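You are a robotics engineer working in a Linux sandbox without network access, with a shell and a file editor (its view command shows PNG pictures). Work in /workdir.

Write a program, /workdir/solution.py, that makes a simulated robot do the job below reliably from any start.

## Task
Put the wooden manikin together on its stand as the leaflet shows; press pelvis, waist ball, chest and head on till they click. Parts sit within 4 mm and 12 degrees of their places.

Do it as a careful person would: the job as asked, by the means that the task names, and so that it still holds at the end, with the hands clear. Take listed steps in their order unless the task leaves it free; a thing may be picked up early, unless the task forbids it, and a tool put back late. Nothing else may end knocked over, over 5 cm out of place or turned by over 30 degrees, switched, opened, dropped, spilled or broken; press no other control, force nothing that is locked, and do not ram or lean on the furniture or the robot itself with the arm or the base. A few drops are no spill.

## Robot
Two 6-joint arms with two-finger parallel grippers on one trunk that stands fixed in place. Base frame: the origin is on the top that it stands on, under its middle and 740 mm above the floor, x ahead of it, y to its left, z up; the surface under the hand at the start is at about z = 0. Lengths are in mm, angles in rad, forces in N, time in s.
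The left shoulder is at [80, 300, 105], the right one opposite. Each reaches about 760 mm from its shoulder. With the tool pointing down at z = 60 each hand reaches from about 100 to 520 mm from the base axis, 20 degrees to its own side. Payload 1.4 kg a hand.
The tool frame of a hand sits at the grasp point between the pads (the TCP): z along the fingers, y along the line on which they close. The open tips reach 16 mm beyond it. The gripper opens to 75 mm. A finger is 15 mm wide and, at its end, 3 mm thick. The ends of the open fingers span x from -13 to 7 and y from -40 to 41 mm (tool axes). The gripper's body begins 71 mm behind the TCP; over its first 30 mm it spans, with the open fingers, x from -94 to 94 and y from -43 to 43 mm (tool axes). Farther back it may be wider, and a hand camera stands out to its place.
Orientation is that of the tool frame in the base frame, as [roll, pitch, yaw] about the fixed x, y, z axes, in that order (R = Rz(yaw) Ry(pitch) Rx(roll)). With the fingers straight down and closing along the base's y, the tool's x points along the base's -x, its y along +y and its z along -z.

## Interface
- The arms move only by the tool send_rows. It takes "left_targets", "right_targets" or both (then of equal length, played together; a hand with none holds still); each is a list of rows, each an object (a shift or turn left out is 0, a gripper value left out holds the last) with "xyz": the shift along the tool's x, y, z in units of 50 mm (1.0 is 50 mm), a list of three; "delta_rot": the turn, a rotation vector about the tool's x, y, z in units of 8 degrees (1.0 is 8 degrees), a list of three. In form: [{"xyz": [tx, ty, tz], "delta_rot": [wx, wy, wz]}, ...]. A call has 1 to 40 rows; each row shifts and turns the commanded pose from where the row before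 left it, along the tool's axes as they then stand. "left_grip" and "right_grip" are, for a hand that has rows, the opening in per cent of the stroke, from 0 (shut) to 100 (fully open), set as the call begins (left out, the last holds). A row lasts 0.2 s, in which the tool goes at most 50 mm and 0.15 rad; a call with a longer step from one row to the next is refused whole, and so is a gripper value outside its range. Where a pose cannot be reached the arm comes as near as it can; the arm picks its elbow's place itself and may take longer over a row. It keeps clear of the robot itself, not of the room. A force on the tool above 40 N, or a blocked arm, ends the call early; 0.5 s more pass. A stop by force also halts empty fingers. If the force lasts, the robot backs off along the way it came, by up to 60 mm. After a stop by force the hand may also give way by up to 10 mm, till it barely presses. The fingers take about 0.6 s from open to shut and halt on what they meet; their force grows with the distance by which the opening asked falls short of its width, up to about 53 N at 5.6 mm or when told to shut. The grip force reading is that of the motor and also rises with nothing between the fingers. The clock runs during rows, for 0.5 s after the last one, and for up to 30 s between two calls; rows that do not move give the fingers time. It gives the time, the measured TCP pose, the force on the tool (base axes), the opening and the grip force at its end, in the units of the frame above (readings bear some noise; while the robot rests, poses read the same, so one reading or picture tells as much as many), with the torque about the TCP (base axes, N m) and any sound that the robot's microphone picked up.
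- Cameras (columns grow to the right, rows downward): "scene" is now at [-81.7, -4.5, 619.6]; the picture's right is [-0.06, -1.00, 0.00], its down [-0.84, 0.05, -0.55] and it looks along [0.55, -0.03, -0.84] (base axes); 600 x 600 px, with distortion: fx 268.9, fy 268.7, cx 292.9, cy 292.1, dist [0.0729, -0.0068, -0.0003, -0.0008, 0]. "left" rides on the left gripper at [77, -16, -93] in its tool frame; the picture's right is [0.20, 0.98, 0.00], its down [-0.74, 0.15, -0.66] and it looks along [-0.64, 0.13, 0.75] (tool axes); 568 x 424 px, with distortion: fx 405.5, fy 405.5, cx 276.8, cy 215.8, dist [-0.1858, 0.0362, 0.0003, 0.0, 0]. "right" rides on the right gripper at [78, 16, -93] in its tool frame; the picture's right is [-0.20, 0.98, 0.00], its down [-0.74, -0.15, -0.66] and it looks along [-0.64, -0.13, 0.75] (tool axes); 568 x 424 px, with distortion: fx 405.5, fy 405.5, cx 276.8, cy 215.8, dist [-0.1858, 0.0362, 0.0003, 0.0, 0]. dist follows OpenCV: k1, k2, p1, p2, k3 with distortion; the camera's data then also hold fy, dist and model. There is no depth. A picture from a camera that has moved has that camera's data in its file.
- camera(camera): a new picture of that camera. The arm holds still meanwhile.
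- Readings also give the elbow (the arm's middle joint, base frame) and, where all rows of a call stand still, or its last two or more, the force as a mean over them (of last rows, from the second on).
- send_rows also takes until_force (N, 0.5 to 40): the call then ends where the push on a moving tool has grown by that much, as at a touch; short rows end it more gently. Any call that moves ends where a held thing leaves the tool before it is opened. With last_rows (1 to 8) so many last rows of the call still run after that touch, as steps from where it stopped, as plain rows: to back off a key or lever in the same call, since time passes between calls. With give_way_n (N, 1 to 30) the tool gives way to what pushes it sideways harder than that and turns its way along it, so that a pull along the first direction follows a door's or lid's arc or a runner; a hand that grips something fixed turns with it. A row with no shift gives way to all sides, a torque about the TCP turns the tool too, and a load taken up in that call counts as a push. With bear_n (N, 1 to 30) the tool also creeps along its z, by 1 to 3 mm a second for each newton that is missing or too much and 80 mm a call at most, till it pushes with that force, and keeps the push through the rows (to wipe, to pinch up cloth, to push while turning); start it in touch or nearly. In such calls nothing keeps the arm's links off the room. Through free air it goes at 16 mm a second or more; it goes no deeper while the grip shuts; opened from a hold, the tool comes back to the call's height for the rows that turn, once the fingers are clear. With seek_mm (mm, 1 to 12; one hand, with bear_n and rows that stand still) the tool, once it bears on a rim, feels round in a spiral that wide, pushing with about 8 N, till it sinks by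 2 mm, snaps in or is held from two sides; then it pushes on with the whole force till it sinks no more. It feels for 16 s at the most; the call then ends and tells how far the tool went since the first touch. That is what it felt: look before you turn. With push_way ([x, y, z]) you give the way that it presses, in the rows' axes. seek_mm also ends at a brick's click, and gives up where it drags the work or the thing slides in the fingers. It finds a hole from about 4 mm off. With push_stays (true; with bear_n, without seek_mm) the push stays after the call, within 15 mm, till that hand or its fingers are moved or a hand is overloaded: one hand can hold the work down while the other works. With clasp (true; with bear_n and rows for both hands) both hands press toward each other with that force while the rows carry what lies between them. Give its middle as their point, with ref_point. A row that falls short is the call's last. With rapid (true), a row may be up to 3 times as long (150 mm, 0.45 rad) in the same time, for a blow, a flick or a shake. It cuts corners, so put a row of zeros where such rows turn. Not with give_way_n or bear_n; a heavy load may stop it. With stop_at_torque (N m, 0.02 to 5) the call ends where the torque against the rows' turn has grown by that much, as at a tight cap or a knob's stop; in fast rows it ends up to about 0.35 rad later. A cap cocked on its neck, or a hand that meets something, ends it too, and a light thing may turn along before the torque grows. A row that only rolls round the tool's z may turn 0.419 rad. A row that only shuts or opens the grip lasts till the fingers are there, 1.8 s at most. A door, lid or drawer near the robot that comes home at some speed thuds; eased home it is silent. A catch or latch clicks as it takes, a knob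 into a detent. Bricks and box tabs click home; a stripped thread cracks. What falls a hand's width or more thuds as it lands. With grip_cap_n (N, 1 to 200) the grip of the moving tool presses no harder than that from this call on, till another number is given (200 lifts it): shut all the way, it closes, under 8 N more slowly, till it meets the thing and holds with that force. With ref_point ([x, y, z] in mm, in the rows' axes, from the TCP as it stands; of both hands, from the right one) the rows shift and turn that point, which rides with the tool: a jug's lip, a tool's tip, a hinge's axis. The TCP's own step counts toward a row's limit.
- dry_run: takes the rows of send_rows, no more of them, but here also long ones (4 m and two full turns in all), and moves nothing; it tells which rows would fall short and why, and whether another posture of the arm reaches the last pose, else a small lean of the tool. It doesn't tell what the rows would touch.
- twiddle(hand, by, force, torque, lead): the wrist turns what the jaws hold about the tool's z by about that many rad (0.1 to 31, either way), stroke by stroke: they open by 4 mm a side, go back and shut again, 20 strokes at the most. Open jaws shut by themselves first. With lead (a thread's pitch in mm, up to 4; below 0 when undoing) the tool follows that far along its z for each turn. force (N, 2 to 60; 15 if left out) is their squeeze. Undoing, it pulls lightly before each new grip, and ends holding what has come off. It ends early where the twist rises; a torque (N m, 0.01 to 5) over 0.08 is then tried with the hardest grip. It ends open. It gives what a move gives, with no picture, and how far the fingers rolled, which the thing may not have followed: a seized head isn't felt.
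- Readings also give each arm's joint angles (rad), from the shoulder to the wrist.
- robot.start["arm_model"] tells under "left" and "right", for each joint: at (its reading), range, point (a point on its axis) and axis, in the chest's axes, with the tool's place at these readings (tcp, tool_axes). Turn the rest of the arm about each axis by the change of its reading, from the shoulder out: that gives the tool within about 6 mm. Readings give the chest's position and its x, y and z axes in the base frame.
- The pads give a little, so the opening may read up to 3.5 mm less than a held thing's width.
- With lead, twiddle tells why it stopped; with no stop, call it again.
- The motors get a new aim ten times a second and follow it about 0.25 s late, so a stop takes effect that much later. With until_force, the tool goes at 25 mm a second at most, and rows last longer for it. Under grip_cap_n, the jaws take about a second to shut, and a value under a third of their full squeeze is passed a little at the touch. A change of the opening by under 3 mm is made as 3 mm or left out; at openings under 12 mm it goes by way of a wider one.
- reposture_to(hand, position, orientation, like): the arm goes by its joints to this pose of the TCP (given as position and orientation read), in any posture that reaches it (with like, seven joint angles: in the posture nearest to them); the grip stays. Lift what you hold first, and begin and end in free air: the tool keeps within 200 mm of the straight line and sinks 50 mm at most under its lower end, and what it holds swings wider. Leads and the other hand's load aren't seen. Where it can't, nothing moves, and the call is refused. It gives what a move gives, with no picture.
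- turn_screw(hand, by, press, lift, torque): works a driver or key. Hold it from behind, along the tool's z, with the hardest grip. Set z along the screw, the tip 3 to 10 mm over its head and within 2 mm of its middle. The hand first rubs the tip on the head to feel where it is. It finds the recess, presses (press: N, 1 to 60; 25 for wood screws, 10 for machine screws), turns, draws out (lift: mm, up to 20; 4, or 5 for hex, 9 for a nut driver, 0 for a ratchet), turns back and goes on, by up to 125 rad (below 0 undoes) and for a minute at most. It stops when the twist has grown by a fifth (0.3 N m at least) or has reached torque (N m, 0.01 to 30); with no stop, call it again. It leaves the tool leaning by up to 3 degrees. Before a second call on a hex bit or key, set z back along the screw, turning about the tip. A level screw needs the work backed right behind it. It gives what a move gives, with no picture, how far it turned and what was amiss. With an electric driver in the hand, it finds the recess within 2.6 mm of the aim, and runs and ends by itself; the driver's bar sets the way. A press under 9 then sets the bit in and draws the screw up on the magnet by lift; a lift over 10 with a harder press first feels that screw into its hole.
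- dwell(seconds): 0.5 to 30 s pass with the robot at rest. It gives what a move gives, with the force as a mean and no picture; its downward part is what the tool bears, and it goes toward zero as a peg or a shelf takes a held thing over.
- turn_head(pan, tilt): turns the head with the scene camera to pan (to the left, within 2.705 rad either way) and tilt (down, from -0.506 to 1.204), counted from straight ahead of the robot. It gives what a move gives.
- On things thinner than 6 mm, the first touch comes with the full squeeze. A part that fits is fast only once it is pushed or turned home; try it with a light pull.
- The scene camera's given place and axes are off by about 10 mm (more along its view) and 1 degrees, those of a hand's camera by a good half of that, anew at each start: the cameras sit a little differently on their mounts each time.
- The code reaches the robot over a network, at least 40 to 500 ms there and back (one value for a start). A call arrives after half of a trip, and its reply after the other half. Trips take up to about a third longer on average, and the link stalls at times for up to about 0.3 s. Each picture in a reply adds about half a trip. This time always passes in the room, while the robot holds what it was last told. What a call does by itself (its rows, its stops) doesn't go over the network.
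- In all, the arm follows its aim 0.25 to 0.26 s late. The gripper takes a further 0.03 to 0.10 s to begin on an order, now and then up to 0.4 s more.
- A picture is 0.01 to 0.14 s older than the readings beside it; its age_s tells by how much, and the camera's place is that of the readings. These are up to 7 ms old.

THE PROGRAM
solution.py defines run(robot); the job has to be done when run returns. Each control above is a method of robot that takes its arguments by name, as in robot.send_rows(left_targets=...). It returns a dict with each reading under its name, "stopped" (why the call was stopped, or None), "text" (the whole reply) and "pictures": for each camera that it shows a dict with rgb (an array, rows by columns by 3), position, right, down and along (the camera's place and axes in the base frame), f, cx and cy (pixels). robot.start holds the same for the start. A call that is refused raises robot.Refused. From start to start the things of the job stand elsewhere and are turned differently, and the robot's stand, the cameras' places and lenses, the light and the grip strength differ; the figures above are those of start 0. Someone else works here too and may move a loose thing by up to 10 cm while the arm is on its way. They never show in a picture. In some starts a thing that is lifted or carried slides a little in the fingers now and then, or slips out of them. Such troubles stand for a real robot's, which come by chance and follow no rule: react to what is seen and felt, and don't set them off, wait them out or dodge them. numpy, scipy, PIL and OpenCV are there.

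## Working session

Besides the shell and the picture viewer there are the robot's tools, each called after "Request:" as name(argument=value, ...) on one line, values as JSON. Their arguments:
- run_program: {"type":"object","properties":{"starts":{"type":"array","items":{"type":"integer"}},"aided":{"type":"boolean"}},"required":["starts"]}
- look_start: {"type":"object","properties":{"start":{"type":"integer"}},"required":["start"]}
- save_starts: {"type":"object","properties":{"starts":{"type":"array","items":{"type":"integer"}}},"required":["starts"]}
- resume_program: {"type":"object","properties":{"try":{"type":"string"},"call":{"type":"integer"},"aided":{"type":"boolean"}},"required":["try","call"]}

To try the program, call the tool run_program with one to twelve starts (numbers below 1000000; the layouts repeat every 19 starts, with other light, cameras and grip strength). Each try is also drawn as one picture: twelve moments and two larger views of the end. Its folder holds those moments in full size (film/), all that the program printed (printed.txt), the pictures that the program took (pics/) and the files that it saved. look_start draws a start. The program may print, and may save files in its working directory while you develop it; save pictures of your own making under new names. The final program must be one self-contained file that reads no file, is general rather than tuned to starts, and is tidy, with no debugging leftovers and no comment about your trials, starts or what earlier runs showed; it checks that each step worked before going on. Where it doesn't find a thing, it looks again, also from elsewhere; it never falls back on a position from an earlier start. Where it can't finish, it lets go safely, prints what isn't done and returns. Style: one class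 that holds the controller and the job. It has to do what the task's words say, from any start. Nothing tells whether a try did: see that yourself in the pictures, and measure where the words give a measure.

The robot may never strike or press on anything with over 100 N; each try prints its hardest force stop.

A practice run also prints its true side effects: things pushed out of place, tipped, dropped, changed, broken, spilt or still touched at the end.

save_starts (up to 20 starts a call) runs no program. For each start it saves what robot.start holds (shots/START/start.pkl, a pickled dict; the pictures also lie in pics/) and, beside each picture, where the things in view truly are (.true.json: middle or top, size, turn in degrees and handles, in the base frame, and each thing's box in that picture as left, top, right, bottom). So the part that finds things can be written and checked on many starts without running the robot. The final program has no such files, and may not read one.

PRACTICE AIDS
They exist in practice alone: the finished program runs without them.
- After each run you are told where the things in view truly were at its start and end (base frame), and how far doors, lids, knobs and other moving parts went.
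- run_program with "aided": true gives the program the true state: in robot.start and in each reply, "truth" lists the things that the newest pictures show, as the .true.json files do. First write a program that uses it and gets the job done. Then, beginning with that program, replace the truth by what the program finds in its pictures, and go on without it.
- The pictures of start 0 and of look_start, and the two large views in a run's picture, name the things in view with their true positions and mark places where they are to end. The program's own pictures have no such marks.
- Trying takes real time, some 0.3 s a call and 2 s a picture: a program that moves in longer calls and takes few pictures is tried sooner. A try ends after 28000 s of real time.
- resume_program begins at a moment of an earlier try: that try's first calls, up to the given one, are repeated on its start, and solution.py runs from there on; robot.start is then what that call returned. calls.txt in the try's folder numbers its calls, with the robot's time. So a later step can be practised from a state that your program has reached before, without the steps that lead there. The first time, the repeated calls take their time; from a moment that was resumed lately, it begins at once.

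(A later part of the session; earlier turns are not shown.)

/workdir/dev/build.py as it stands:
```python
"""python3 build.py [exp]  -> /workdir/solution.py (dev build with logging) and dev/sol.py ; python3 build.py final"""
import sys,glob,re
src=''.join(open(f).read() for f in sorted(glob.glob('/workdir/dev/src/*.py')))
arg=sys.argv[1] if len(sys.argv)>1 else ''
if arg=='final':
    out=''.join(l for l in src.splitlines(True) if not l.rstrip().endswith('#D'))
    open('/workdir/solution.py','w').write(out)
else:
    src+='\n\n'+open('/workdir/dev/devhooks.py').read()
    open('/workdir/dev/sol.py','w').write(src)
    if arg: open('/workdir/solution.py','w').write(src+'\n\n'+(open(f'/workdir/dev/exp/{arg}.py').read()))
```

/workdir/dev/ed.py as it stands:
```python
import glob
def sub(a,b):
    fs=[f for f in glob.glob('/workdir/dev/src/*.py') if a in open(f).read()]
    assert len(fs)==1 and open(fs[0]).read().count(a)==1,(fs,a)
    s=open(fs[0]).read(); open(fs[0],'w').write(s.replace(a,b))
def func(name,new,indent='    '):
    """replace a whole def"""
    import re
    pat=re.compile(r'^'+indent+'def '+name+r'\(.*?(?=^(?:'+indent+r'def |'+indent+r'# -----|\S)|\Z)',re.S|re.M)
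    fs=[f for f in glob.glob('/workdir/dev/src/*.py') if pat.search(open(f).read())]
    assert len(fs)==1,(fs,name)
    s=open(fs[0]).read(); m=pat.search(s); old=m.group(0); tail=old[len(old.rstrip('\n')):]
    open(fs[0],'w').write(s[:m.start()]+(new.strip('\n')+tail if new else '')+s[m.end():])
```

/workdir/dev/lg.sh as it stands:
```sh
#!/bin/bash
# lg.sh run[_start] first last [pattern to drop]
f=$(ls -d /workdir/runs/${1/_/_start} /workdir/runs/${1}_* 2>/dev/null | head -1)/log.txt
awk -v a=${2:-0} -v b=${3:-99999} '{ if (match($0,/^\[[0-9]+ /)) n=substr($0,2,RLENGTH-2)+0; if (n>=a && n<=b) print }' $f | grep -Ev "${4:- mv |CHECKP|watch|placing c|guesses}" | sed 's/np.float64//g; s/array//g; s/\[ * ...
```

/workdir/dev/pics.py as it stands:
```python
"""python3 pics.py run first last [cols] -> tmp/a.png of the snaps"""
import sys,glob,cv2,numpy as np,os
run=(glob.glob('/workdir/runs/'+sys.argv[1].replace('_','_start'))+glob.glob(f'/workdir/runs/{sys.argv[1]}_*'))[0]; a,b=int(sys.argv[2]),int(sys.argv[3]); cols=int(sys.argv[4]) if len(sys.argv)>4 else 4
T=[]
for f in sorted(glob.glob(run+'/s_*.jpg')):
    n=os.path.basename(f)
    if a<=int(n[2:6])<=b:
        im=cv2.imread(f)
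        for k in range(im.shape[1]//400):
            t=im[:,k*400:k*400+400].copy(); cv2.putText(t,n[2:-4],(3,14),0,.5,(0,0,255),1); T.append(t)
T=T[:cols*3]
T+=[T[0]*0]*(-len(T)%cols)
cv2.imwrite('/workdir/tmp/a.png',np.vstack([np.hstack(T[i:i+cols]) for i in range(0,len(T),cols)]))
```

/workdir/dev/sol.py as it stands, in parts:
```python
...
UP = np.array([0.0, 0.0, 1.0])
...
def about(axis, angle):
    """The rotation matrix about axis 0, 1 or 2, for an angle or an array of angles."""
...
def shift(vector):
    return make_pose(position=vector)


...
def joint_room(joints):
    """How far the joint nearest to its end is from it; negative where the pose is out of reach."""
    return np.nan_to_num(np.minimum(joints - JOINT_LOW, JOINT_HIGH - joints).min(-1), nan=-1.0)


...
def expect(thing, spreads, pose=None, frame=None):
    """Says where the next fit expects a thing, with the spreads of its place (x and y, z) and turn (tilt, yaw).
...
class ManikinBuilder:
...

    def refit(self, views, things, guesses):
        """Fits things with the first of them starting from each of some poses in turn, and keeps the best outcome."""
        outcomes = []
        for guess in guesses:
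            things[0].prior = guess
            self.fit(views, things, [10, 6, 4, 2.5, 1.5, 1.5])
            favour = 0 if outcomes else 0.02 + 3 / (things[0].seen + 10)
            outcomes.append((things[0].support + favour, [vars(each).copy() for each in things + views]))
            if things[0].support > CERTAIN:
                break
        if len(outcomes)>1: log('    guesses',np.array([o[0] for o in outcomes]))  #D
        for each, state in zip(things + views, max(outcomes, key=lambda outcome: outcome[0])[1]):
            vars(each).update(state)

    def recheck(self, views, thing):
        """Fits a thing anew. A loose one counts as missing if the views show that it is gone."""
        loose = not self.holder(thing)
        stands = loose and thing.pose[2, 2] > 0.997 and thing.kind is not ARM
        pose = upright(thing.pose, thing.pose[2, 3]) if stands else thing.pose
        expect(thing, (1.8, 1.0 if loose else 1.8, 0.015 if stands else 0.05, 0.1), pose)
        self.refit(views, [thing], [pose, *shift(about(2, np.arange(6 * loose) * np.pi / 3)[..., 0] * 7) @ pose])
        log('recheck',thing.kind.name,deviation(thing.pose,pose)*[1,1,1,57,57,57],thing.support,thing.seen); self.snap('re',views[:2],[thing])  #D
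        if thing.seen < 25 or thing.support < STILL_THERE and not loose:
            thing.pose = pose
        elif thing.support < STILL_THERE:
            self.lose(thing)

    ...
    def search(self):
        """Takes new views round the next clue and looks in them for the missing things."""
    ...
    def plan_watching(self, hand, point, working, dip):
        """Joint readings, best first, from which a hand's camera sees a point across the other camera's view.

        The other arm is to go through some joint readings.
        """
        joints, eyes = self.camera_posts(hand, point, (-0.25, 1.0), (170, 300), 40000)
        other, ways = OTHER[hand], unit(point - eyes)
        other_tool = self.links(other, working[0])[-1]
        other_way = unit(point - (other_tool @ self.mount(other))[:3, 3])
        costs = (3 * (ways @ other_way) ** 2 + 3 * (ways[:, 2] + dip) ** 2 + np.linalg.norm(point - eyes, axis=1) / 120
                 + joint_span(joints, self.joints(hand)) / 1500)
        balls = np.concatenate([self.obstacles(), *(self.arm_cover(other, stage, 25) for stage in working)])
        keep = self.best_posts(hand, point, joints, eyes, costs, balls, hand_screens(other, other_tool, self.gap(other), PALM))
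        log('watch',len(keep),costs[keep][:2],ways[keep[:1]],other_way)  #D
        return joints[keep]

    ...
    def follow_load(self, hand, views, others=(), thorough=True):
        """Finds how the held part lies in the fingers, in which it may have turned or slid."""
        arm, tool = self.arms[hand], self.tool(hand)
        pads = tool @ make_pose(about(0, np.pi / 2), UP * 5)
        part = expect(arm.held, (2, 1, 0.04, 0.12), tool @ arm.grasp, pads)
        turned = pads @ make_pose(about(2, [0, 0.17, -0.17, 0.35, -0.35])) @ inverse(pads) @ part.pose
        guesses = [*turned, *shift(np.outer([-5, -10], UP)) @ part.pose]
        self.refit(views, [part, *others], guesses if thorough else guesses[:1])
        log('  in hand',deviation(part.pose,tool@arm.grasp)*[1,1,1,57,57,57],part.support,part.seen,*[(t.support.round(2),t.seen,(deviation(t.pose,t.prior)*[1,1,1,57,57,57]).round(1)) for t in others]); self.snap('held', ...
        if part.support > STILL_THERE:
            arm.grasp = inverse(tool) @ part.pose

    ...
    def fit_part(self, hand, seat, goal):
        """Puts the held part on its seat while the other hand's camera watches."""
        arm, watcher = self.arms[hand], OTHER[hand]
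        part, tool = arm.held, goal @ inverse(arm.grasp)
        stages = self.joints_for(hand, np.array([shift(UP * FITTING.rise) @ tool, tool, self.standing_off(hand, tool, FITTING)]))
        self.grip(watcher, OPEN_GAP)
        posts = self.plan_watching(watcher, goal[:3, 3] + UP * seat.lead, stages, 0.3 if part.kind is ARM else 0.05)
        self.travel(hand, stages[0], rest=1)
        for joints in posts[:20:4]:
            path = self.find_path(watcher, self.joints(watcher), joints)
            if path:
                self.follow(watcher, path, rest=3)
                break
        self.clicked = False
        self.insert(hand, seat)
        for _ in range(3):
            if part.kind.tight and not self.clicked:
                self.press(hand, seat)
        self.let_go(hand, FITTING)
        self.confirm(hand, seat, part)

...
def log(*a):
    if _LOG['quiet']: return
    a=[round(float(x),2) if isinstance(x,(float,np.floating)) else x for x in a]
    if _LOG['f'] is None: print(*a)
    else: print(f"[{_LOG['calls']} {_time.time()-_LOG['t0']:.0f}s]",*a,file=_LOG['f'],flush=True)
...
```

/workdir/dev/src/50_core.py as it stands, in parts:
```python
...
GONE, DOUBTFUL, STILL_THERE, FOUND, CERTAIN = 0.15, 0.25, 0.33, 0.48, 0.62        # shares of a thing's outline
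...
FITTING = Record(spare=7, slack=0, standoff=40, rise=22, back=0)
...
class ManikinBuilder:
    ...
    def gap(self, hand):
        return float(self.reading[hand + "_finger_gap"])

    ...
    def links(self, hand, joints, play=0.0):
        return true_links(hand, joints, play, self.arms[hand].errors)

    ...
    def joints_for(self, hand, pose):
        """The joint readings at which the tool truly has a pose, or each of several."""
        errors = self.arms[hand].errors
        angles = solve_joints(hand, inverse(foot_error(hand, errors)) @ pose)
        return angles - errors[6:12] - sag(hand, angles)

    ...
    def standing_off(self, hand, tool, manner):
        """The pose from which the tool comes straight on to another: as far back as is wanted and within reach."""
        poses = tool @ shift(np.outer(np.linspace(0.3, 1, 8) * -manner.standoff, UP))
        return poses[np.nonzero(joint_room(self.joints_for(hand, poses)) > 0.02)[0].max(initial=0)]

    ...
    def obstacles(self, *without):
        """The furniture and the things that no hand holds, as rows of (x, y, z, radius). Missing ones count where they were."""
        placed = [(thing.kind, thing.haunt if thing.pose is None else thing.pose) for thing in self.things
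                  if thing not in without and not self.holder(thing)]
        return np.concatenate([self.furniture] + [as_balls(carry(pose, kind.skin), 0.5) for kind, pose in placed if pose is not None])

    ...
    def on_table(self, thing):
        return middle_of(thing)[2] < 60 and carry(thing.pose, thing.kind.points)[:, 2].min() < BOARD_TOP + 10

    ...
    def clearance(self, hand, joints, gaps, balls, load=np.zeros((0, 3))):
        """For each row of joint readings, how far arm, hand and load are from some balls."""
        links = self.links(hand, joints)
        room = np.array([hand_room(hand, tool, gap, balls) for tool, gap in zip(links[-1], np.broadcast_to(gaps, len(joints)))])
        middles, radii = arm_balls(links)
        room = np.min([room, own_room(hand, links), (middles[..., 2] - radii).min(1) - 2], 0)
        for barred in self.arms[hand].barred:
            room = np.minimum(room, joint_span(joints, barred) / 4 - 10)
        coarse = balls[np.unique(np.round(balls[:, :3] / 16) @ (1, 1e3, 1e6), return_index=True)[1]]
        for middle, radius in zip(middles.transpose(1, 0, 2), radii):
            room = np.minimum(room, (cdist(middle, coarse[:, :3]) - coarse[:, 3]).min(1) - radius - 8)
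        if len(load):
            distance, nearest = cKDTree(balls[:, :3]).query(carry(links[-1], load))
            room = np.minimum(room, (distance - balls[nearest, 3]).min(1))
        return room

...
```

Request:
resume_program(try="037_start42", call=337)

```text
start 42: the program ran to its end; ended at 1560 s after 287 calls; force stops 0; side effects: none; picture: runs/038_start42/film.png
truly, at the start (base frame, mm): manikin foot middle [243.0, 145.0, 25.0], turned 88.0 degrees; manikin shin middle [160.0, -207.0, 35.0], turned 88.0 degrees; manikin thigh middle [253.0, -17.0, 46.0], turned 153.0 degrees; manikin foot middle [373.0, 103.0, 25.0], turned -105.0 degrees; manikin shin middle [175.0, -282.0, 35.0], turned -94.0 degrees; manikin thigh middle [406.0, 24.0, 46.0], turned 17.0 degrees; manikin arm middle [425.0, 111.0, 88.0], turned 90.0 degrees; manikin arm middle [425.0, -381.0, 88.0], turned -90.0 degrees; manikin pelvis middle [156.0, -99.0, 21.0], turned 38.0 degrees; manikin waist ball middle [86.0, -8.0, 17.0], turned -37.0 degrees; manikin chest middle [349.0, -301.0, 27.0], turned 156.0 degrees; folded orange t-shirt middle [335.0, 332.0, 31.0], turned -89.0 degrees; folded orange t-shirt middle [343.0, 337.0, 10.0], turned -91.0 degrees; manikin stand middle [335.0, -140.0, 94.0], turned -90.0 degrees; manikin kit board middle [460.0, -140.0, 72.0], turned -90.0 degrees; manikin leaflet middle [607.0, -140.0, 142.0], turned -90.0 degrees
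truly, at the end (base frame, mm): manikin foot middle [325.0, -159.0, 43.0], turned -90.0 degrees; manikin shin middle [335.0, -121.0, 82.0], turned 130.0 degrees; manikin thigh middle [336.0, -158.0, 142.0], turned 150.0 degrees; manikin foot middle [324.0, -121.0, 43.0], turned -90.0 degrees; manikin shin middle [336.0, -159.0, 82.0], turned -38.0 degrees; manikin thigh middle [335.0, -121.0, 142.0], turned 128.0 degrees; manikin arm middle [335.0, -103.0, 215.0], turned 91.0 degrees; manikin arm middle [336.0, -177.0, 215.0], turned -89.0 degrees; manikin pelvis middle [335.0, -140.0, 188.0], turned -89.0 degrees; manikin waist ball middle [335.0, -140.0, 214.0], turned 44.0 degrees; manikin chest middle [335.0, -140.0, 251.0], turned 91.0 degrees; manikin head middle [335.0, -140.0, 296.0], turned -105.0 degrees; folded orange t-shirt middle [335.0, 332.0, 31.0], turned -89.0 degrees; folded orange t-shirt middle [343.0, 337.0, 10.0], turned -91.0 degrees; brass corner middle [322.0, 563.0, 14.0], turned -90.0 degrees; corner rest middle [365.0, 561.0, 6.0], turned -90.0 degrees
Setback: the right arm does not reach
The manikin is put together.
```

```bash
cd /workdir/dev; W=200 ./lg.sh 038 337 360 "CHECKP|watch|placing c|guesses" | head -30; grep -E "PLAN|SETB|seats \[\(" ../runs/038*/log.txt | cut -c1-170
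```

```text
[337 0s] resumed /workdir/runs/037_start42/ck_0337.pkl 856.1 856.5 [([304.3, 415.5, 245.9], [304.4, 415.5, 246.0]), ([154.3, -94.0, 52.8], [154.4, -94.1, 52.8])]
[338 15s] mv r 16 at [320.7 -144. 202.4] lag [-17.2 1.2 -4.7] F [-1.4, 2.4, -0.3] gap 36.7 29.3 
[339 32s] mv l 27 at [259.8 -102.1 196.4] lag [0.5 2.8 -1.8] F [1.2, 0.1, 0.5] gap 75.0 0.0 
[341 36s] in hand [-1.06 4.07 -12.47 -0.19 -1.67 1.07] 0.41 230 ((0.61), 358, ([2.1, 0.9, -0.3, -0.1, 0.1, -1.8]))
[341 36s] miss [21.39 -4.71 8.49 -0.06 -3.37 -2.7 ]
[342 43s] mv r 4 at [334.6 -148.2 208.4] lag [-5.1 -0.2 -2.9] F [-1.2, 0.1, -1.1] gap 36.7 28.7 
[343 44s] mv r 2 at [340.8 -148.3 211.2] lag [-1.9 0.2 -1.8] F [-2.0, 1.1, -0.6] gap 36.7 28.5 
[345 47s] in hand [0.11 0.09 -0.21 -0.52 -0.13 0.3 ] 0.43 220 ((0.67), 358, ([-1.3, 0.7, -0. , -0.1, -0.1, 1.1]))
[345 47s] miss [-2.1 -0.09 0.13 0.06 -0.77 0.55]
[346 48s] mv r 2 at [341.8 -148.1 211.7] lag [0.7 0.3 -1.5] F [1.3, 0.9, 1.2] gap 36.7 29.2 
[347 49s] mv r 2 at [340.9 -148.2 209.5] lag [2.1 0.4 -3.4] F [1.8, 0.3, 1.3] gap 36.7 28.4 
[348 50s] mv r 2 at [339.7 -148.3 211.1] lag [2.4 0.9 -2.9] F [0.8, 0.5, 1.0] gap 36.7 28.9 
[350 52s] in hand [0.49 -0.14 -0.25 0.15 0.2 1.07] 0.41 221 ((0.67), 358, ([0.1, 0.4, -0.1, -0.1, 0. , 0.3]))
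[350 52s] miss [-1.26 0.38 0.37 -0.02 -0.38 -0.69]
[351 55s] mv r 5 at [338.3 -148.7 207.9] lag [2. 0.1 -3.1] F [2.6, 0.3, 0.9] gap 36.7 28.9 
[351 55s] down [-0.14 -0.78 10.73] 0
[352 58s] mv r 5 at [338.9 -148.5 207.8] lag [2.4 -0. -0.2] F [-0.5, 0.4, 0.1] gap 36.7 29.0 
[352 58s] down [0.62 -0.49 10.6 ] 1
[353 64s] mv r 8 at [338.3 -148.4 207.6] lag [2.2 -0.1 1.2] F [2.8, 0.5, 3.8] gap 36.7 28.6 
[353 64s] down [0.16 -0.29 10.45] 2
[354 69s] mv r 10 at [338.1 -148.2 207.3] lag [2. 0. 2.5] F [-0.4, 0.1, 2.7] gap 36.7 29.7 
[354 69s] down [-0.03 0.02 10.19] 3
[355 76s] mv r 13 at [337.3 -147.7 206.7] lag [1.1 0.8 3.4] F [-0.3, 0.1, 2.7] gap 36.7 28.7 
[355 76s] down [-0.77 0.6 9.62] 4
[356 80s] mv r 15 at [338.4 -148. 218.7] lag [1.3 0.9 -1.4] F [-3.1, 0.4, -2.2] gap 36.7 29.3 
[358 83s] in hand [0.1 -0.36 0.78 0.08 -2.71 -0.78] 0.45 220 ((0.67), 369, ([0.2, -0.5, 0. , -0. , -0.1, -0.2]))
[358 83s] miss [-0.16 -0.29 -7.93 -0.29 2.32 -0.24]
[359 85s] mv r 3 at [338.9 -148.3 212.5] lag [1.9 0.1 -1.1] F [-2.2, -0.4, -1.8] gap 36.7 29.0 
[364 91s] SETBACK the right arm does not reach
[374 124s] PLAN pelvis left fit 15 1.15 [310.59 122.18   9.64] 38.6 [ 0.    3.72 16.35] [-0.   -0.74 -0.67]
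[410 232s] PLAN waist ball left put down 15 4.36 [90.28 -5.47 -0.35] 30.0 [ 0.56  0.62 19.36] [-0.07 -0.08 -0.99]
[428 296s] PLAN waist ball left fit 15 1.48 [308.47 120.53  10.96] 30.0 [ 3.39  1.51 17.85] [-0.68 -0.3  -0.67]
[463 386s] PLAN chest right fit 15 1.02 [ 334.85 -331.36   24.44] 62.6 [-5.  0. 42.] [1. 0. 0.]
[498 491s] PLAN arm left fit 9 2.19 [431.4   91.4  144.48] 18.6 [-0.   27.63  3.26] [ 0.   -0.85 -0.52]
[501 508s] PLAN arm right fit 9 2.3 [428.23  97.39 144.21] 18.6 [-1.99 15.56  4.81] [ 0.25  0.66 -0.71]
[504 524s] PLAN arm left fit 9 2.3 [433.76  95.48 143.36] 18.6 [-2.32 29.98  4.69] [ 0.21 -0.83 -0.51]
[531 588s] PLAN arm right fit 9 5.75 [ 423.35 -368.3   144.2 ] 18.6 [ 3.72 27.26  7.19] [-0.34 -0.59 -0.74]
[563 678s] PLAN head right put down 15 5.94 [ 205.99 -404.96   16.74] 48.0 [-11.  -0.  24.] [ 1.  0. -0.]
[585 772s] PLAN head right fit 15 0.11 [147.25  19.15   8.96] 31.6 [-4.17  1.86 34.53] [ 0.83 -0.37 -0.41]
[622 889s]   seats [('waist ball', 33, 0.25)]
```

```bash
cd /workdir/dev; grep -h "recheck arm" ../runs/03[78]*/log.txt | tr -s ' ' | cut -c1-100; python3 pics.py 038 500 512 4
```

```text
[620 2109s] recheck arm [ 0.57 -0.04 -0.05 0.24 0.28 0.29] 0.39 96
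[659 2196s] recheck arm [-0.36 -1.02 1.03 -0.48 -0.07 -1.46] 0.56 102
[394 1388s] recheck arm [ 0.53 0.88 0.6 -1.5 3.17 -0.38] 0.41 95
[431 1497s] recheck arm [-0.74 -2.36 0.49 -0.23 -0.52 -1.77] 0.57 86
[424 1357s] recheck arm [0.98 7.92 0.88 4.68 0.63 7.6 ] 0.5 89
[426 1371s] recheck arm [-1.47 -4.35 -0.15 -5.08 -1.54 -3.66] 0.66 98
[456 1462s] recheck arm [-0.24 -0.51 -1.45 -0.83 0.82 -3.64] 0.67 55
[487 1540s] recheck arm [ 0.14 -0.4 0.77 0.61 0.01 -0.68] 0.55 85
[453 1499s] recheck arm [-0.78 0.22 0.39 0.25 0.1 -0.5 ] 0.63 58
[490 1587s] recheck arm [-0.76 -1.4 0.7 0.58 -0.05 -2.53] 0.58 97
[468 1711s] recheck arm [0.43 0.43 0.29 0.99 0.05 1.48] 0.59 86
[529 1875s] recheck arm [-0.88 -0.8 1.14 0.04 -0.16 -0.76] 0.52 94
[501 500s] recheck arm [-3.17 5.99 -0.27 0.5 -0.28 -6.83] 0.52 91
[504 518s] recheck arm [ 5.53 -1.91 -0.85 -0.12 0.15 8.44] 0.73 63
[507 533s] recheck arm [-0.98 -1.94 0.76 1.19 -0.43 3.22] 0.47 91
[534 596s] recheck arm [-1.07 -1.08 1.27 -0.23 -0.06 -0.11] 0.55 98
```

View /workdir/tmp/a.png

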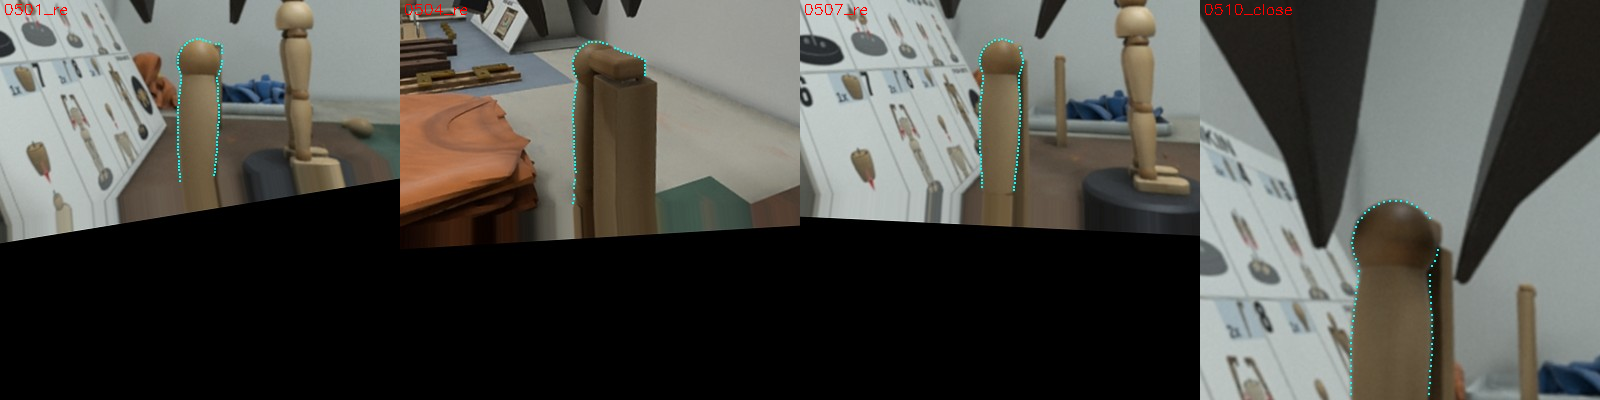

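```bash
cd /workdir/dev; python3 - <<'E'
from ed import *
sub("def refit(self, views, things, guesses):","def refit(self, views, things, guesses, enough=CERTAIN):")
sub("if things[0].support > CERTAIN:\n                break","if things[0].support > enough:\n                break")
sub('''        expect(thing, (1.8, 1.0 if loose else 1.8, 0.015 if stands else 0.05, 0.1), pose)
        self.refit(views, [thing], [pose, *shift(about(2, np.arange(6 * loose) * np.pi / 3)[..., 0] * 7) @ pose])
''','''        free = loose and self.on_table(thing)
        expect(thing, (1.8, 1.0, 0.015 if stands else 0.05, 0.1 if free else 0.025) if loose else (1.8, 1.8, 0.05, 0.1), pose)
        self.refit(views, [thing], [pose, *shift(about(2, np.arange(6 * free) * np.pi / 3)[..., 0] * 7) @ pose], FOUND + 0.05)
''')
sub("room = np.minimum(room, (distance - balls[nearest, 3]).min(1))","room = np.minimum(room, (distance - balls[nearest, 3]).min(1) / 2.5)")
sub('''        """For each row of joint readings, how far arm, hand and load are from some balls."""''',
'''        """For each row of joint readings, how far arm, hand and load are from some balls.

        A load may slide, so its distance counts for less.
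        """''')
sub('''        stages = self.joints_for(hand, np.array([shift(UP * FITTING.rise) @ tool, tool, self.standing_off(hand, tool, FITTING)]))
''','''        over = self.joints_for(hand, shift(np.outer(FITTING.rise + np.arange(0, 25, 4), UP)) @ tool)
        roomy = (joint_room(over) > 0.08) & (self.clearance(hand, np.nan_to_num(over), self.gap(hand), self.obstacles()) > 3)
        stages = [over[np.nonzero(roomy)[0].max(initial=0)], *self.joints_for(hand, np.array([tool, self.standing_off(hand, tool, FITTING)]))]
''')
sub("other_tool = self.links(other, working[0])[-1]","other_tool = self.links(other, (working[0] + 2 * working[1]) / 3)[-1]")
sub("        The other arm is to go through some joint readings.","        The other arm is to go through some joint readings, and does its fine work between the first two.")
E
grep -n "def glide" -A10 src/50_core.py >/dev/null; W=160 ./lg.sh 038 359 366 "CHECKP|watch|placing c|guesses"
```

```text
[359 85s] mv r 3 at [338.9 -148.3 212.5] lag [1.9 0.1 -1.1] F [-2.2, -0.4, -1.8] gap 36.7 29.0 
[361 88s] in hand [0.17 -0.57 -0.11 -0.77 -2.52 0.03] 0.43 217 ((0.66), 362, ([-0.5, -0.5, 0.5, -0.1, -0. , -0.3]))
[361 88s] miss [-0.01 0.34 -1.09 0.97 2.59 -0.56]
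[362 90s] mv r 3 at [339.5 -148.9 212.2] lag [1.8 -0.2 -1.8] F [-2.6, 0.4, -1.9] gap 36.7 28.9 
[364 91s] in hand [0.22 -0.8 0.81 -0. -3.72 -0.2 ] 0.54 209 ((0.66), 360, ([-0.2, -0.5, 0.7, -0. , 0. , -0.2]))
[364 91s] miss [0.42 0.76 -1.59 0.3 3.78 -0.19]
[364 91s] SETBACK the right arm does not reach
[365 96s] handover inf put down 2.43
[366 103s] mv l 27 at [307.8 421.2 259.1] lag [-1.7 2.7 -2.4] F [1.0, -1.1, 0.3] gap 75.0 0.0 
```

```bash
cd /workdir/dev; python3 - <<'E'
from ed import *
sub("shift(np.outer([-5, -10], UP))","shift(np.outer([-5, -10, -15], UP))")
E
cat > slides.py <<'E'
import re,glob,sys,numpy as np
for f in sorted(glob.glob(f'/workdir/runs/{sys.argv[1]}/log.txt')):
    part=''
    for l in open(f):
        if 'PLAN' in l: part=' '.join(l.split()[3:7])
        m=re.search(r'in hand \[([^\]]*)\] (\S+) (\d+)',l)
        if m:
            d=np.array(m[1].split(),float)
            if np.linalg.norm(d[:3])>4.5 or np.linalg.norm(d[3:])>9 or float(m[2])<0.33: print(f.split('/')[3],l.split()[0],part,d.round(1),m[2],m[3])
E
python3 slides.py '03[37]*'; python3 build.py main
```

```text
033_start11 [425 arm left fit 9 [ 0.7 -2.8  5.  -9.8 -0.9  1. ] 0.61 240
033_start12 [434 arm left fit 9 [  2.    3.1 -10.3  22.5   1.6   4.4] 0.27 114
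033_start12 [487 arm right fit 9 [-1.1 -0.8  3.8  8.8  1.8  1.4] 0.57 213
033_start18 [163 foot left hand over [-0.9 -0.1  0.3 -3.9  4.2  7.2] 0.66 198
037_start42 [479 pelvis left fit 15 [-0.6 -0.1 -0.3 -0.1 -0.4  0.2] 0.29 205
037_start42 [489 pelvis left fit 15 [-0.4  0.1 -0.3  0.1  0.1 -0.3] 0.32 181
037_start42 [511 pelvis left fit 15 [-0.1 -0.3 -0.3  0.4 -1.2  0.3] 0.18 108
037_start42 [719 head right fit 15 [ 3.3  3.8  1.   4.8 -3.8  0.7] 0.52 156
037_start43 [402 arm left fit 9 [ 1.4  4.6 -9.5 30.  -1.5  4.3] 0.44 114
037_start43 [407 arm left fit 9 [ -2.   -1.2   6.9 -16.1  -5.2  -5.1] 0.69 179
037_start46 [536 head right fit 15 [  4.6  -2.4   0.5  -2.7 -12.4  -0.7] 0.66 144
```

Request:
run_program(starts=[54,53,48,41,44])

```text
start 54: the program ran to its end; ended at 2101 s after 850 calls; force stops 0; side effects: none; picture: runs/039_start54/film.png
truly, at the start (base frame, mm): manikin foot middle [465.0, 101.0, 25.0], turned -19.0 degrees; manikin shin middle [165.0, 87.0, 35.0], turned 11.0 degrees; manikin thigh middle [325.0, 77.0, 46.0], turned 144.0 degrees; manikin foot middle [230.0, 254.0, 10.0], turned -65.0 degrees; manikin shin middle [217.0, -48.0, 44.0], turned -102.0 degrees; manikin thigh middle [238.0, 42.0, 46.0], turned -117.0 degrees; manikin arm middle [425.0, 161.0, 88.0], turned 90.0 degrees; manikin arm middle [425.0, -331.0, 88.0], turned -90.0 degrees; manikin pelvis middle [192.0, -233.0, 26.0], turned -157.0 degrees; manikin waist ball middle [229.0, -167.0, 26.0], turned 112.0 degrees; manikin chest middle [465.0, -128.0, 27.0], turned -126.0 degrees; manikin head middle [234.0, -352.0, 22.0], turned 138.0 degrees; folded orange t-shirt middle [335.0, 382.0, 31.0], turned -89.0 degrees; folded orange t-shirt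 middle [343.0, 387.0, 10.0], turned -91.0 degrees; manikin stand middle [335.0, -90.0, 94.0], turned -90.0 degrees; manikin kit board middle [460.0, -90.0, 72.0], turned -90.0 degrees
truly, at the end (base frame, mm): manikin foot middle [318.0, -76.0, 43.0], turned -84.0 degrees; manikin shin middle [329.0, -75.0, 82.0], turned -31.0 degrees; manikin thigh middle [333.0, -113.0, 142.0], turned -127.0 degrees; manikin foot middle [322.0, -114.0, 43.0], turned -84.0 degrees; manikin shin middle [332.0, -113.0, 82.0], turned -38.0 degrees; manikin thigh middle [329.0, -75.0, 142.0], turned -154.0 degrees; manikin arm middle [318.0, -71.0, 224.0], turned 70.0 degrees; manikin arm middle [425.0, -332.0, 88.0], turned -90.0 degrees; manikin pelvis middle [331.0, -94.0, 188.0], turned 95.0 degrees; manikin waist ball middle [331.0, -94.0, 214.0], turned 79.0 degrees; manikin chest middle [331.0, -94.0, 251.0], turned 89.0 degrees; manikin head middle [234.0, -352.0, 22.0], turned 138.0 degrees; manikin stand middle [331.0, -94.0, 94.0], turned -84.0 degrees; manikin kit board middle [461.0, -90.0, 72.0], turned -90.0 degrees; manikin leaflet middle [607.0, -90.0, 142.0], turned -90.0 degrees
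Setback: the left arm stopped: stopped in row 5 (left hand): the held thing left the tool; the commanded pose is now the measured one
Setback: the arm is not to be seen
Setback: the arm is not to be seen
Setback: the arm is not to be seen
Setback: the chest does not come off
Setback: the chest does not come off
Setback: the chest does not come off
  try: b.build()
         ~~~~~~~^^
  File "solution.py", line 2170, in build
    log('SETBACK',setback); self.count_setback()  #D
                            ~~~~~~~~~~~~~~~~~~^^
  File "solution.py", line 2270, in _count
    if _LOG['n']>_LOG.get('most',6): raise Exception('too many setbacks')
                                     ^^^^^^^^^^^^^^^^^^^^^^^^^^^^^^^^^^^^
Exception: too many setbacks

start 53: the program ran to its end; ended at 1293 s after 597 calls; force stops 0; side effects: none; picture: runs/039_start53/film.png
truly, at the start (base frame, mm): manikin foot middle [310.0, 150.0, 25.0], turned -91.0 degrees; manikin shin middle [255.0, -27.0, 44.0], turned -34.0 degrees; manikin thigh middle [178.0, -102.0, 37.0], turned -148.0 degrees; manikin foot middle [421.0, 202.0, 10.0], turned 133.0 degrees; manikin shin middle [130.0, -129.0, 35.0], turned 131.0 degrees; manikin thigh middle [295.0, 43.0, 46.0], turned -55.0 degrees; manikin arm middle [425.0, 111.0, 88.0], turned 90.0 degrees; manikin arm middle [425.0, -381.0, 88.0], turned -90.0 degrees; manikin pelvis middle [220.0, -245.0, 30.0], turned -108.0 degrees; manikin waist ball middle [374.0, 38.0, 26.0], turned 69.0 degrees; manikin chest middle [445.0, 5.0, 27.0], turned 84.0 degrees; manikin head middle [485.0, -398.0, 22.0], turned -76.0 degrees; folded orange t-shirt middle [335.0, 332.0, 31.0], turned -89.0 degrees; folded orange t-shirt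 middle [343.0, 337.0, 10.0], turned -91.0 degrees; manikin stand middle [335.0, -140.0, 94.0], turned -90.0 degrees; manikin kit board middle [460.0, -140.0, 72.0], turned -90.0 degrees
truly, at the end (base frame, mm): manikin foot middle [324.0, -158.0, 43.0], turned -90.0 degrees; manikin shin middle [335.0, -158.0, 82.0], turned 32.0 degrees; manikin thigh middle [335.0, -158.0, 142.0], turned -158.0 degrees; manikin foot middle [325.0, -121.0, 43.0], turned -90.0 degrees; manikin shin middle [336.0, -121.0, 82.0], turned 121.0 degrees; manikin thigh middle [336.0, -121.0, 142.0], turned -35.0 degrees; manikin arm middle [335.0, -102.0, 215.0], turned 90.0 degrees; manikin arm middle [336.0, -177.0, 215.0], turned -90.0 degrees; manikin pelvis middle [335.0, -140.0, 188.0], turned -91.0 degrees; manikin waist ball middle [335.0, -140.0, 214.0], turned 81.0 degrees; manikin chest middle [335.0, -140.0, 251.0], turned 90.0 degrees; manikin head middle [335.0, -140.0, 296.0], turned 104.0 degrees; folded orange t-shirt middle [335.0, 332.0, 31.0], turned -89.0 degrees; folded orange t-shirt middle [343.0, 337.0, 10.0], turned -91.0 degrees; brass corner middle [322.0, 563.0, 14.0], turned -90.0 degrees; corner rest middle [365.0, 561.0, 6.0], turned -90.0 degrees
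The manikin is put together.

start 48: the program ran to its end; ended at 1414 s after 563 calls; force stops 0; side effects: none; picture: runs/039_start48/film.png
truly, at the start (base frame, mm): manikin foot middle [451.0, 132.0, 25.0], turned -46.0 degrees; manikin shin middle [281.0, 231.0, 44.0], turned 134.0 degrees; manikin thigh middle [225.0, -23.0, 46.0], turned 79.0 degrees; manikin foot middle [228.0, 285.0, 25.0], turned 29.0 degrees; manikin shin middle [176.0, -42.0, 11.0], turned 99.0 degrees; manikin thigh middle [321.0, 129.0, 46.0], turned -167.0 degrees; manikin arm middle [425.0, 261.0, 88.0], turned 90.0 degrees; manikin arm middle [425.0, -231.0, 88.0], turned -90.0 degrees; manikin pelvis middle [350.0, -125.0, 30.0], turned -90.0 degrees; manikin waist ball middle [159.0, -21.0, 17.0], turned -68.0 degrees; manikin chest middle [458.0, 40.0, 27.0], turned 164.0 degrees; manikin head middle [158.0, -135.0, 13.0], turned -39.0 degrees; folded orange t-shirt middle [335.0, 482.0, 31.0], turned -89.0 degrees; blue towel middle [329.0, -491.0, 27.0], its own corners [[376.0, -529.0, 7.0], [429.0, -424.0, 9.0], [271.0, -399.0, 7.0], [244.0, -583.0, 50.0]], 24% lying open; white tray middle [370.0, -490.0, 13.0], turned -90.0 degrees; folded orange t-shirt middle [343.0, 487.0, 10.0], turned -91.0 degrees
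truly, at the end (base frame, mm): manikin foot middle [324.0, -10.0, 43.0], turned -89.0 degrees; manikin shin middle [335.0, 29.0, 82.0], turned 0.0 degrees; manikin thigh middle [335.0, -9.0, 142.0], turned 64.0 degrees; manikin foot middle [324.0, 29.0, 43.0], turned -90.0 degrees; manikin shin middle [335.0, -9.0, 82.0], turned -108.0 degrees; manikin thigh middle [335.0, 29.0, 142.0], turned 50.0 degrees; manikin arm middle [335.0, 47.0, 215.0], turned 89.0 degrees; manikin arm middle [335.0, -27.0, 215.0], turned -91.0 degrees; manikin pelvis middle [335.0, 10.0, 188.0], turned -90.0 degrees; manikin waist ball middle [335.0, 10.0, 214.0], turned -41.0 degrees; manikin chest middle [335.0, 10.0, 251.0], turned -91.0 degrees; manikin head middle [335.0, 10.0, 296.0], turned 50.0 degrees; blue towel middle [329.0, -491.0, 27.0], its own corners [[376.0, -529.0, 7.0], [429.0, -424.0, 9.0], [271.0, -399.0, 7.0], [244.0, -583.0, 50.0]], 24% lying open; folded orange t-shirt middle [335.0, 482.0, 31.0], turned -89.0 degrees; white tray middle [370.0, -490.0, 13.0], turned -90.0 degrees; folded orange t-shirt middle [343.0, 487.0, 10.0], turned -91.0 degrees
The manikin is put together.

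start 41: the program ran to its end; ended at 1210 s after 554 calls; force stops 0; side effects: none; picture: runs/039_start41/film.png
truly, at the start (base frame, mm): manikin foot middle [435.0, 82.0, 25.0], turned 119.0 degrees; manikin shin middle [404.0, -182.0, 44.0], turned -10.0 degrees; manikin thigh middle [173.0, 143.0, 13.0], turned 88.0 degrees; manikin foot middle [457.0, -68.0, 25.0], turned -67.0 degrees; manikin shin middle [130.0, -49.0, 35.0], turned -122.0 degrees; manikin thigh middle [346.0, 99.0, 46.0], turned -153.0 degrees; manikin arm middle [425.0, 211.0, 88.0], turned 90.0 degrees; manikin arm middle [425.0, -281.0, 88.0], turned -90.0 degrees; manikin pelvis middle [214.0, -40.0, 30.0], turned -89.0 degrees; manikin waist ball middle [168.0, -121.0, 12.0], turned -134.0 degrees; manikin chest middle [429.0, -3.0, 27.0], turned 88.0 degrees; manikin head middle [299.0, -258.0, 22.0], turned 174.0 degrees; folded orange t-shirt middle [335.0, 432.0, 31.0], turned -89.0 degrees; folded orange t-shirt middle [343.0, 437.0, 10.0], turned -91.0 degrees; blue towel middle [329.0, -541.0, 27.0], its own corners [[376.0, -579.0, 7.0], [429.0, -474.0, 9.0], [271.0, -449.0, 7.0], [244.0, -633.0, 50.0]], 24% lying open; manikin stand middle [335.0, -40.0, 94.0], turned -90.0 degrees
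truly, at the end (base frame, mm): manikin foot middle [324.0, -21.0, 43.0], turned -90.0 degrees; manikin shin middle [335.0, -21.0, 82.0], turned -89.0 degrees; manikin thigh middle [335.0, -21.0, 142.0], turned 132.0 degrees; manikin foot middle [325.0, -59.0, 43.0], turned -90.0 degrees; manikin shin middle [336.0, -60.0, 82.0], turned -143.0 degrees; manikin thigh middle [336.0, -59.0, 142.0], turned -83.0 degrees; manikin arm middle [334.0, -3.0, 215.0], turned 92.0 degrees; manikin arm middle [336.0, -77.0, 215.0], turned -88.0 degrees; manikin pelvis middle [335.0, -40.0, 188.0], turned -89.0 degrees; manikin waist ball middle [335.0, -40.0, 214.0], turned -115.0 degrees; manikin chest middle [335.0, -40.0, 251.0], turned 92.0 degrees; manikin head middle [335.0, -40.0, 296.0], turned -131.0 degrees; folded orange t-shirt middle [335.0, 432.0, 31.0], turned -89.0 degrees; folded orange t-shirt middle [343.0, 437.0, 10.0], turned -91.0 degrees; blue towel middle [329.0, -541.0, 27.0], its own corners [[376.0, -579.0, 7.0], [429.0, -474.0, 9.0], [271.0, -449.0, 7.0], [244.0, -633.0, 50.0]], 24% lying open; white tray middle [370.0, -540.0, 13.0], turned -90.0 degrees
Setback: the right arm stopped: out of reach
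The manikin is put together.

start 44: the program ran to its end; ended at 1014 s after 488 calls; force stops 0; side effects: none; picture: runs/039_start44/film.png
truly, at the start (base frame, mm): manikin foot middle [284.0, 269.0, 25.0], turned -125.0 degrees; manikin shin middle [320.0, -128.0, 44.0], turned -176.0 degrees; manikin thigh middle [242.0, -98.0, 46.0], turned 171.0 degrees; manikin foot middle [219.0, 219.0, 25.0], turned -110.0 degrees; manikin shin middle [161.0, 120.0, 35.0], turned 67.0 degrees; manikin thigh middle [170.0, 45.0, 13.0], turned -95.0 degrees; manikin arm middle [425.0, 211.0, 88.0], turned 90.0 degrees; manikin arm middle [425.0, -281.0, 88.0], turned -90.0 degrees; manikin pelvis middle [132.0, -75.0, 21.0], turned -91.0 degrees; manikin waist ball middle [263.0, -188.0, 26.0], turned -160.0 degrees; manikin chest middle [459.0, 84.0, 27.0], turned 40.0 degrees; manikin head middle [446.0, -162.0, 22.0], turned 161.0 degrees; folded orange t-shirt middle [335.0, 432.0, 31.0], turned -89.0 degrees; folded orange t-shirt middle [343.0, 437.0, 10.0], turned -91.0 degrees; blue towel middle [329.0, -541.0, 27.0], its own corners [[376.0, -579.0, 7.0], [429.0, -474.0, 9.0], [271.0, -449.0, 7.0], [244.0, -633.0, 50.0]], 24% lying open; manikin stand middle [335.0, -40.0, 94.0], turned -90.0 degrees
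truly, at the end (base frame, mm): manikin foot middle [324.0, -59.0, 43.0], turned -91.0 degrees; manikin shin middle [335.0, -59.0, 82.0], turned -133.0 degrees; manikin thigh middle [336.0, -21.0, 142.0], turned 173.0 degrees; manikin foot middle [325.0, -21.0, 43.0], turned -90.0 degrees; manikin shin middle [335.0, -21.0, 82.0], turned 93.0 degrees; manikin thigh middle [335.0, -59.0, 142.0], turned -155.0 degrees; manikin arm middle [338.0, -3.0, 215.0], turned 85.0 degrees; manikin arm middle [332.0, -77.0, 215.0], turned -95.0 degrees; manikin pelvis middle [335.0, -40.0, 188.0], turned -90.0 degrees; manikin waist ball middle [335.0, -40.0, 214.0], turned 176.0 degrees; manikin chest middle [335.0, -40.0, 251.0], turned 85.0 degrees; manikin head middle [335.0, -40.0, 296.0], turned -148.0 degrees; folded orange t-shirt middle [335.0, 432.0, 31.0], turned -89.0 degrees; folded orange t-shirt middle [343.0, 437.0, 10.0], turned -91.0 degrees; blue towel middle [329.0, -541.0, 27.0], its own corners [[376.0, -579.0, 7.0], [429.0, -474.0, 9.0], [271.0, -449.0, 7.0], [244.0, -633.0, 50.0]], 24% lying open; white tray middle [370.0, -540.0, 13.0], turned -90.0 degrees
The manikin is put together.
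```

```bash
cd /workdir/dev; grep -E "PLAN|SETBACK|LEFT chest|search|haunt|seats \[\(" ../runs/039_start54/log.txt | sed -n '/PLAN chest/,$p' | cut -c1-170 | head -24
```

```text
[402 1193s] PLAN chest right put down 15 4.15 [ 489.91 -144.09   23.89] 62.6 [-4.33  0.   44.5 ] [ 0.87 -0.   -0.5 ]
[421 1234s] PLAN chest left fit 15 0.42 [334.99 194.44  25.36] 62.6 [-4.76  0.   43.55] [ 0.95  0.   -0.31]
[435 1267s] SETBACK the left arm stopped: stopped in row 5 (left hand): the held thing left the tool; the commanded pose is now the measured one
[448 1293s] search [324.51 159.26   0.  ] 6
[448 1294s]   haunt chest 0.01 477
[448 1301s] PLAN chest left fit 15 0.78 [306.65 126.81  25.01] 62.6 [-4.97  0.   42.52] [ 0.99  0.   -0.1 ]
[492 1394s] LEFT chest [-0.04  0.11  0.27  0.33 -0.04  0.84] 0.52 218 True
[492 1403s] PLAN arm left fit 9 2.24 [423.11 147.23 144.56] 18.6 [-0.83 27.17  3.86] [ 0.1 -0.8 -0.6]
[555 1571s] search [334.61 -50.59   0.  ] 6
[555 1572s]   haunt arm 0.21 273
[555 1572s] SETBACK the arm is not to be seen
[563 1586s] search [200. 250.   0.] 1
[575 1611s] search [200. -50.   0.] 6
[585 1636s] search [ 200. -350.    0.] 3
[597 1659s] search [420. 250.   0.] 6
[610 1696s] search [420. -50.   0.] 6
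[610 1697s]   haunt arm 0.19 269
[622 1725s] search [ 420. -350.    0.] 6
[622 1726s] SETBACK the arm is not to be seen
[633 1756s] search [200. 250.   0.] 4
[645 1786s] search [200. -50.   0.] 6
[653 1802s] search [ 200. -350.    0.] 1
[665 1830s] search [420. 250.   0.] 6
[678 1873s] search [420. -50.   0.] 6
```

```bash
cd /workdir/dev; W=170 ./lg.sh 039_54 428 434 "CHECKP|watch|placing c|guesses"; echo; W=190 ./lg.sh 039_54 493 545; python3 pics.py 039_54 500 545 6
```

```text
[428 1247s] mv l 2 at [312.8 156.7 34.1] lag [-1.6 -1.8 1.4] F [-0.7, -1.1, 0.3] gap 75.0 0.1 
[429 1248s] close 0.86 204 [-0.06 -0.3 0.13 -0.39 -0.12 -0.05] [0.6 0.18 0.26]
[430 1249s] mv l 1 {'left_grip': 0.0, 'grip_cap_n': 30.0} at [313.2 156.9 34.1] lag [-1.1 -1.6 1.4] F [-1.9, 0.3, 0.5] gap 61.0 26.7 
[431 1251s] mv l 8 at [312.5 157.5 59.2] lag [-1.9 -0.8 -3.8] F [0.0, 0.4, -1.9] gap 61.0 26.6 
[432 1252s] in hand [0.17 0.05 -0.76 -0.15 0.14 -0.37] 0.87 182
[433 1265s] mv l 26 at [318.6 148.2 154.2] lag [-15.2 234. -159.2] F [-1.0, 2.9, 0.9] gap 43.0 0.1 stopped in row 5 (left hand): the held thing left the tool; the command

[495 1413s] recheck arm [1.25 3.56 -0.54 3.08 2.41 0.24] 0.47 92
[498 1415s] close 0.34 124 [0. 0. 0. 0. 0. 0.] [-0.65 -0.88 -0.99]
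[500 1418s] drawn [-0.95 0.21 17.81 0.02 0.07 -0.02]
[502 1419s] in hand [0.32 -0.81 -1.71 3.87 0.41 0.68] 0.36 102
[506 1433s] in hand [-1.22 -3.19 3.99 -8.2 -2.19 -1.23] 0.72 260 ((0.64), 345, ([-0.8, -0.1, -0.1, 0. , -0.2, -0.1]))
[506 1433s] miss [0.42 -0.07 -35.67 8.22 1.64 1.21]
[511 1440s] in hand [0.8 -1.39 -0.03 -0.11 -0.12 0.79] 0.56 241 ((0.67), 359, ([-0.7, -1.4, 0.1, 0.1, -0. , -0.3]))
[511 1440s] miss [-0.99 -0.48 1.63 0.32 -0.21 -1.04]
[512 1444s] down [1.46 -0.22 8.18] 0
[513 1447s] down [1.25 -0.05 7.66] 1
[514 1452s] down [0.47 0.19 3.24] 0
[515 1456s] down [0.38 0.15 3.02] 1
[516 1460s] down [0.39 0.21 2.75] 2
[517 1466s] down [0.31 0.26 2.05] 3
[518 1472s] down [0.29 0.02 2.14] 4
[520 1476s] in hand [0.01 0.74 2.63 -6.49 2.37 -0.66] 0.56 210 ((0.67), 338, ([-0.7, -0.4, -0.7, 0.1, 0.1, 0.7]))
[520 1476s] seated [0.69 1.14 5.57]
[523 1493s] in hand [3.38 0.48 -1.49 -0.89 1.77 0.48] 0.54 246 ((0.68), 378, ([0.1, -0.1, -0.1, 0.1, 0.1, 0.2]))
[523 1493s] miss [-5.62 -0.73 -3.87 7.47 -3.75 -0.58]
[528 1499s] in hand [-0.78 -0.54 -0. -0.02 -0.16 -0.05] 0.49 240 ((0.7), 354, ([-0.4, -0.2, 0. , 0. , 0.2, -0.4]))
[528 1499s] miss [0.87 1.08 -0.37 0.43 0.37 -0.44]
[529 1501s] down [-0.58 -1.08 9.15] 0
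[530 1504s] down [-0.6 -0.69 9.12] 1
[531 1506s] down [-0.38 -0.87 8.91] 2
[532 1510s] down [-0.49 -0.47 5.53] 0
[533 1514s] down [-0.35 -0.07 4.87] 1
[534 1518s] down [0.05 0.07 4.78] 2
[535 1523s] down [-0.32 -0.23 5.03] 3
[536 1529s] down [-1. -0.69 5.23] 4
[538 1532s] in hand [-0.3 1.06 -4.62 -8.14 1.32 -1.59] 0.34 202 ((0.63), 366, ([-0.1, 0.2, -0.6, -0. , 0.1, 0.6]))
[538 1532s] seated [-0.88 -0.08 1.29]
[543 1542s] LEFT left arm [-1.1 0.39 5.7 0.1 0.04 -0.58] 0.11 242 False
```

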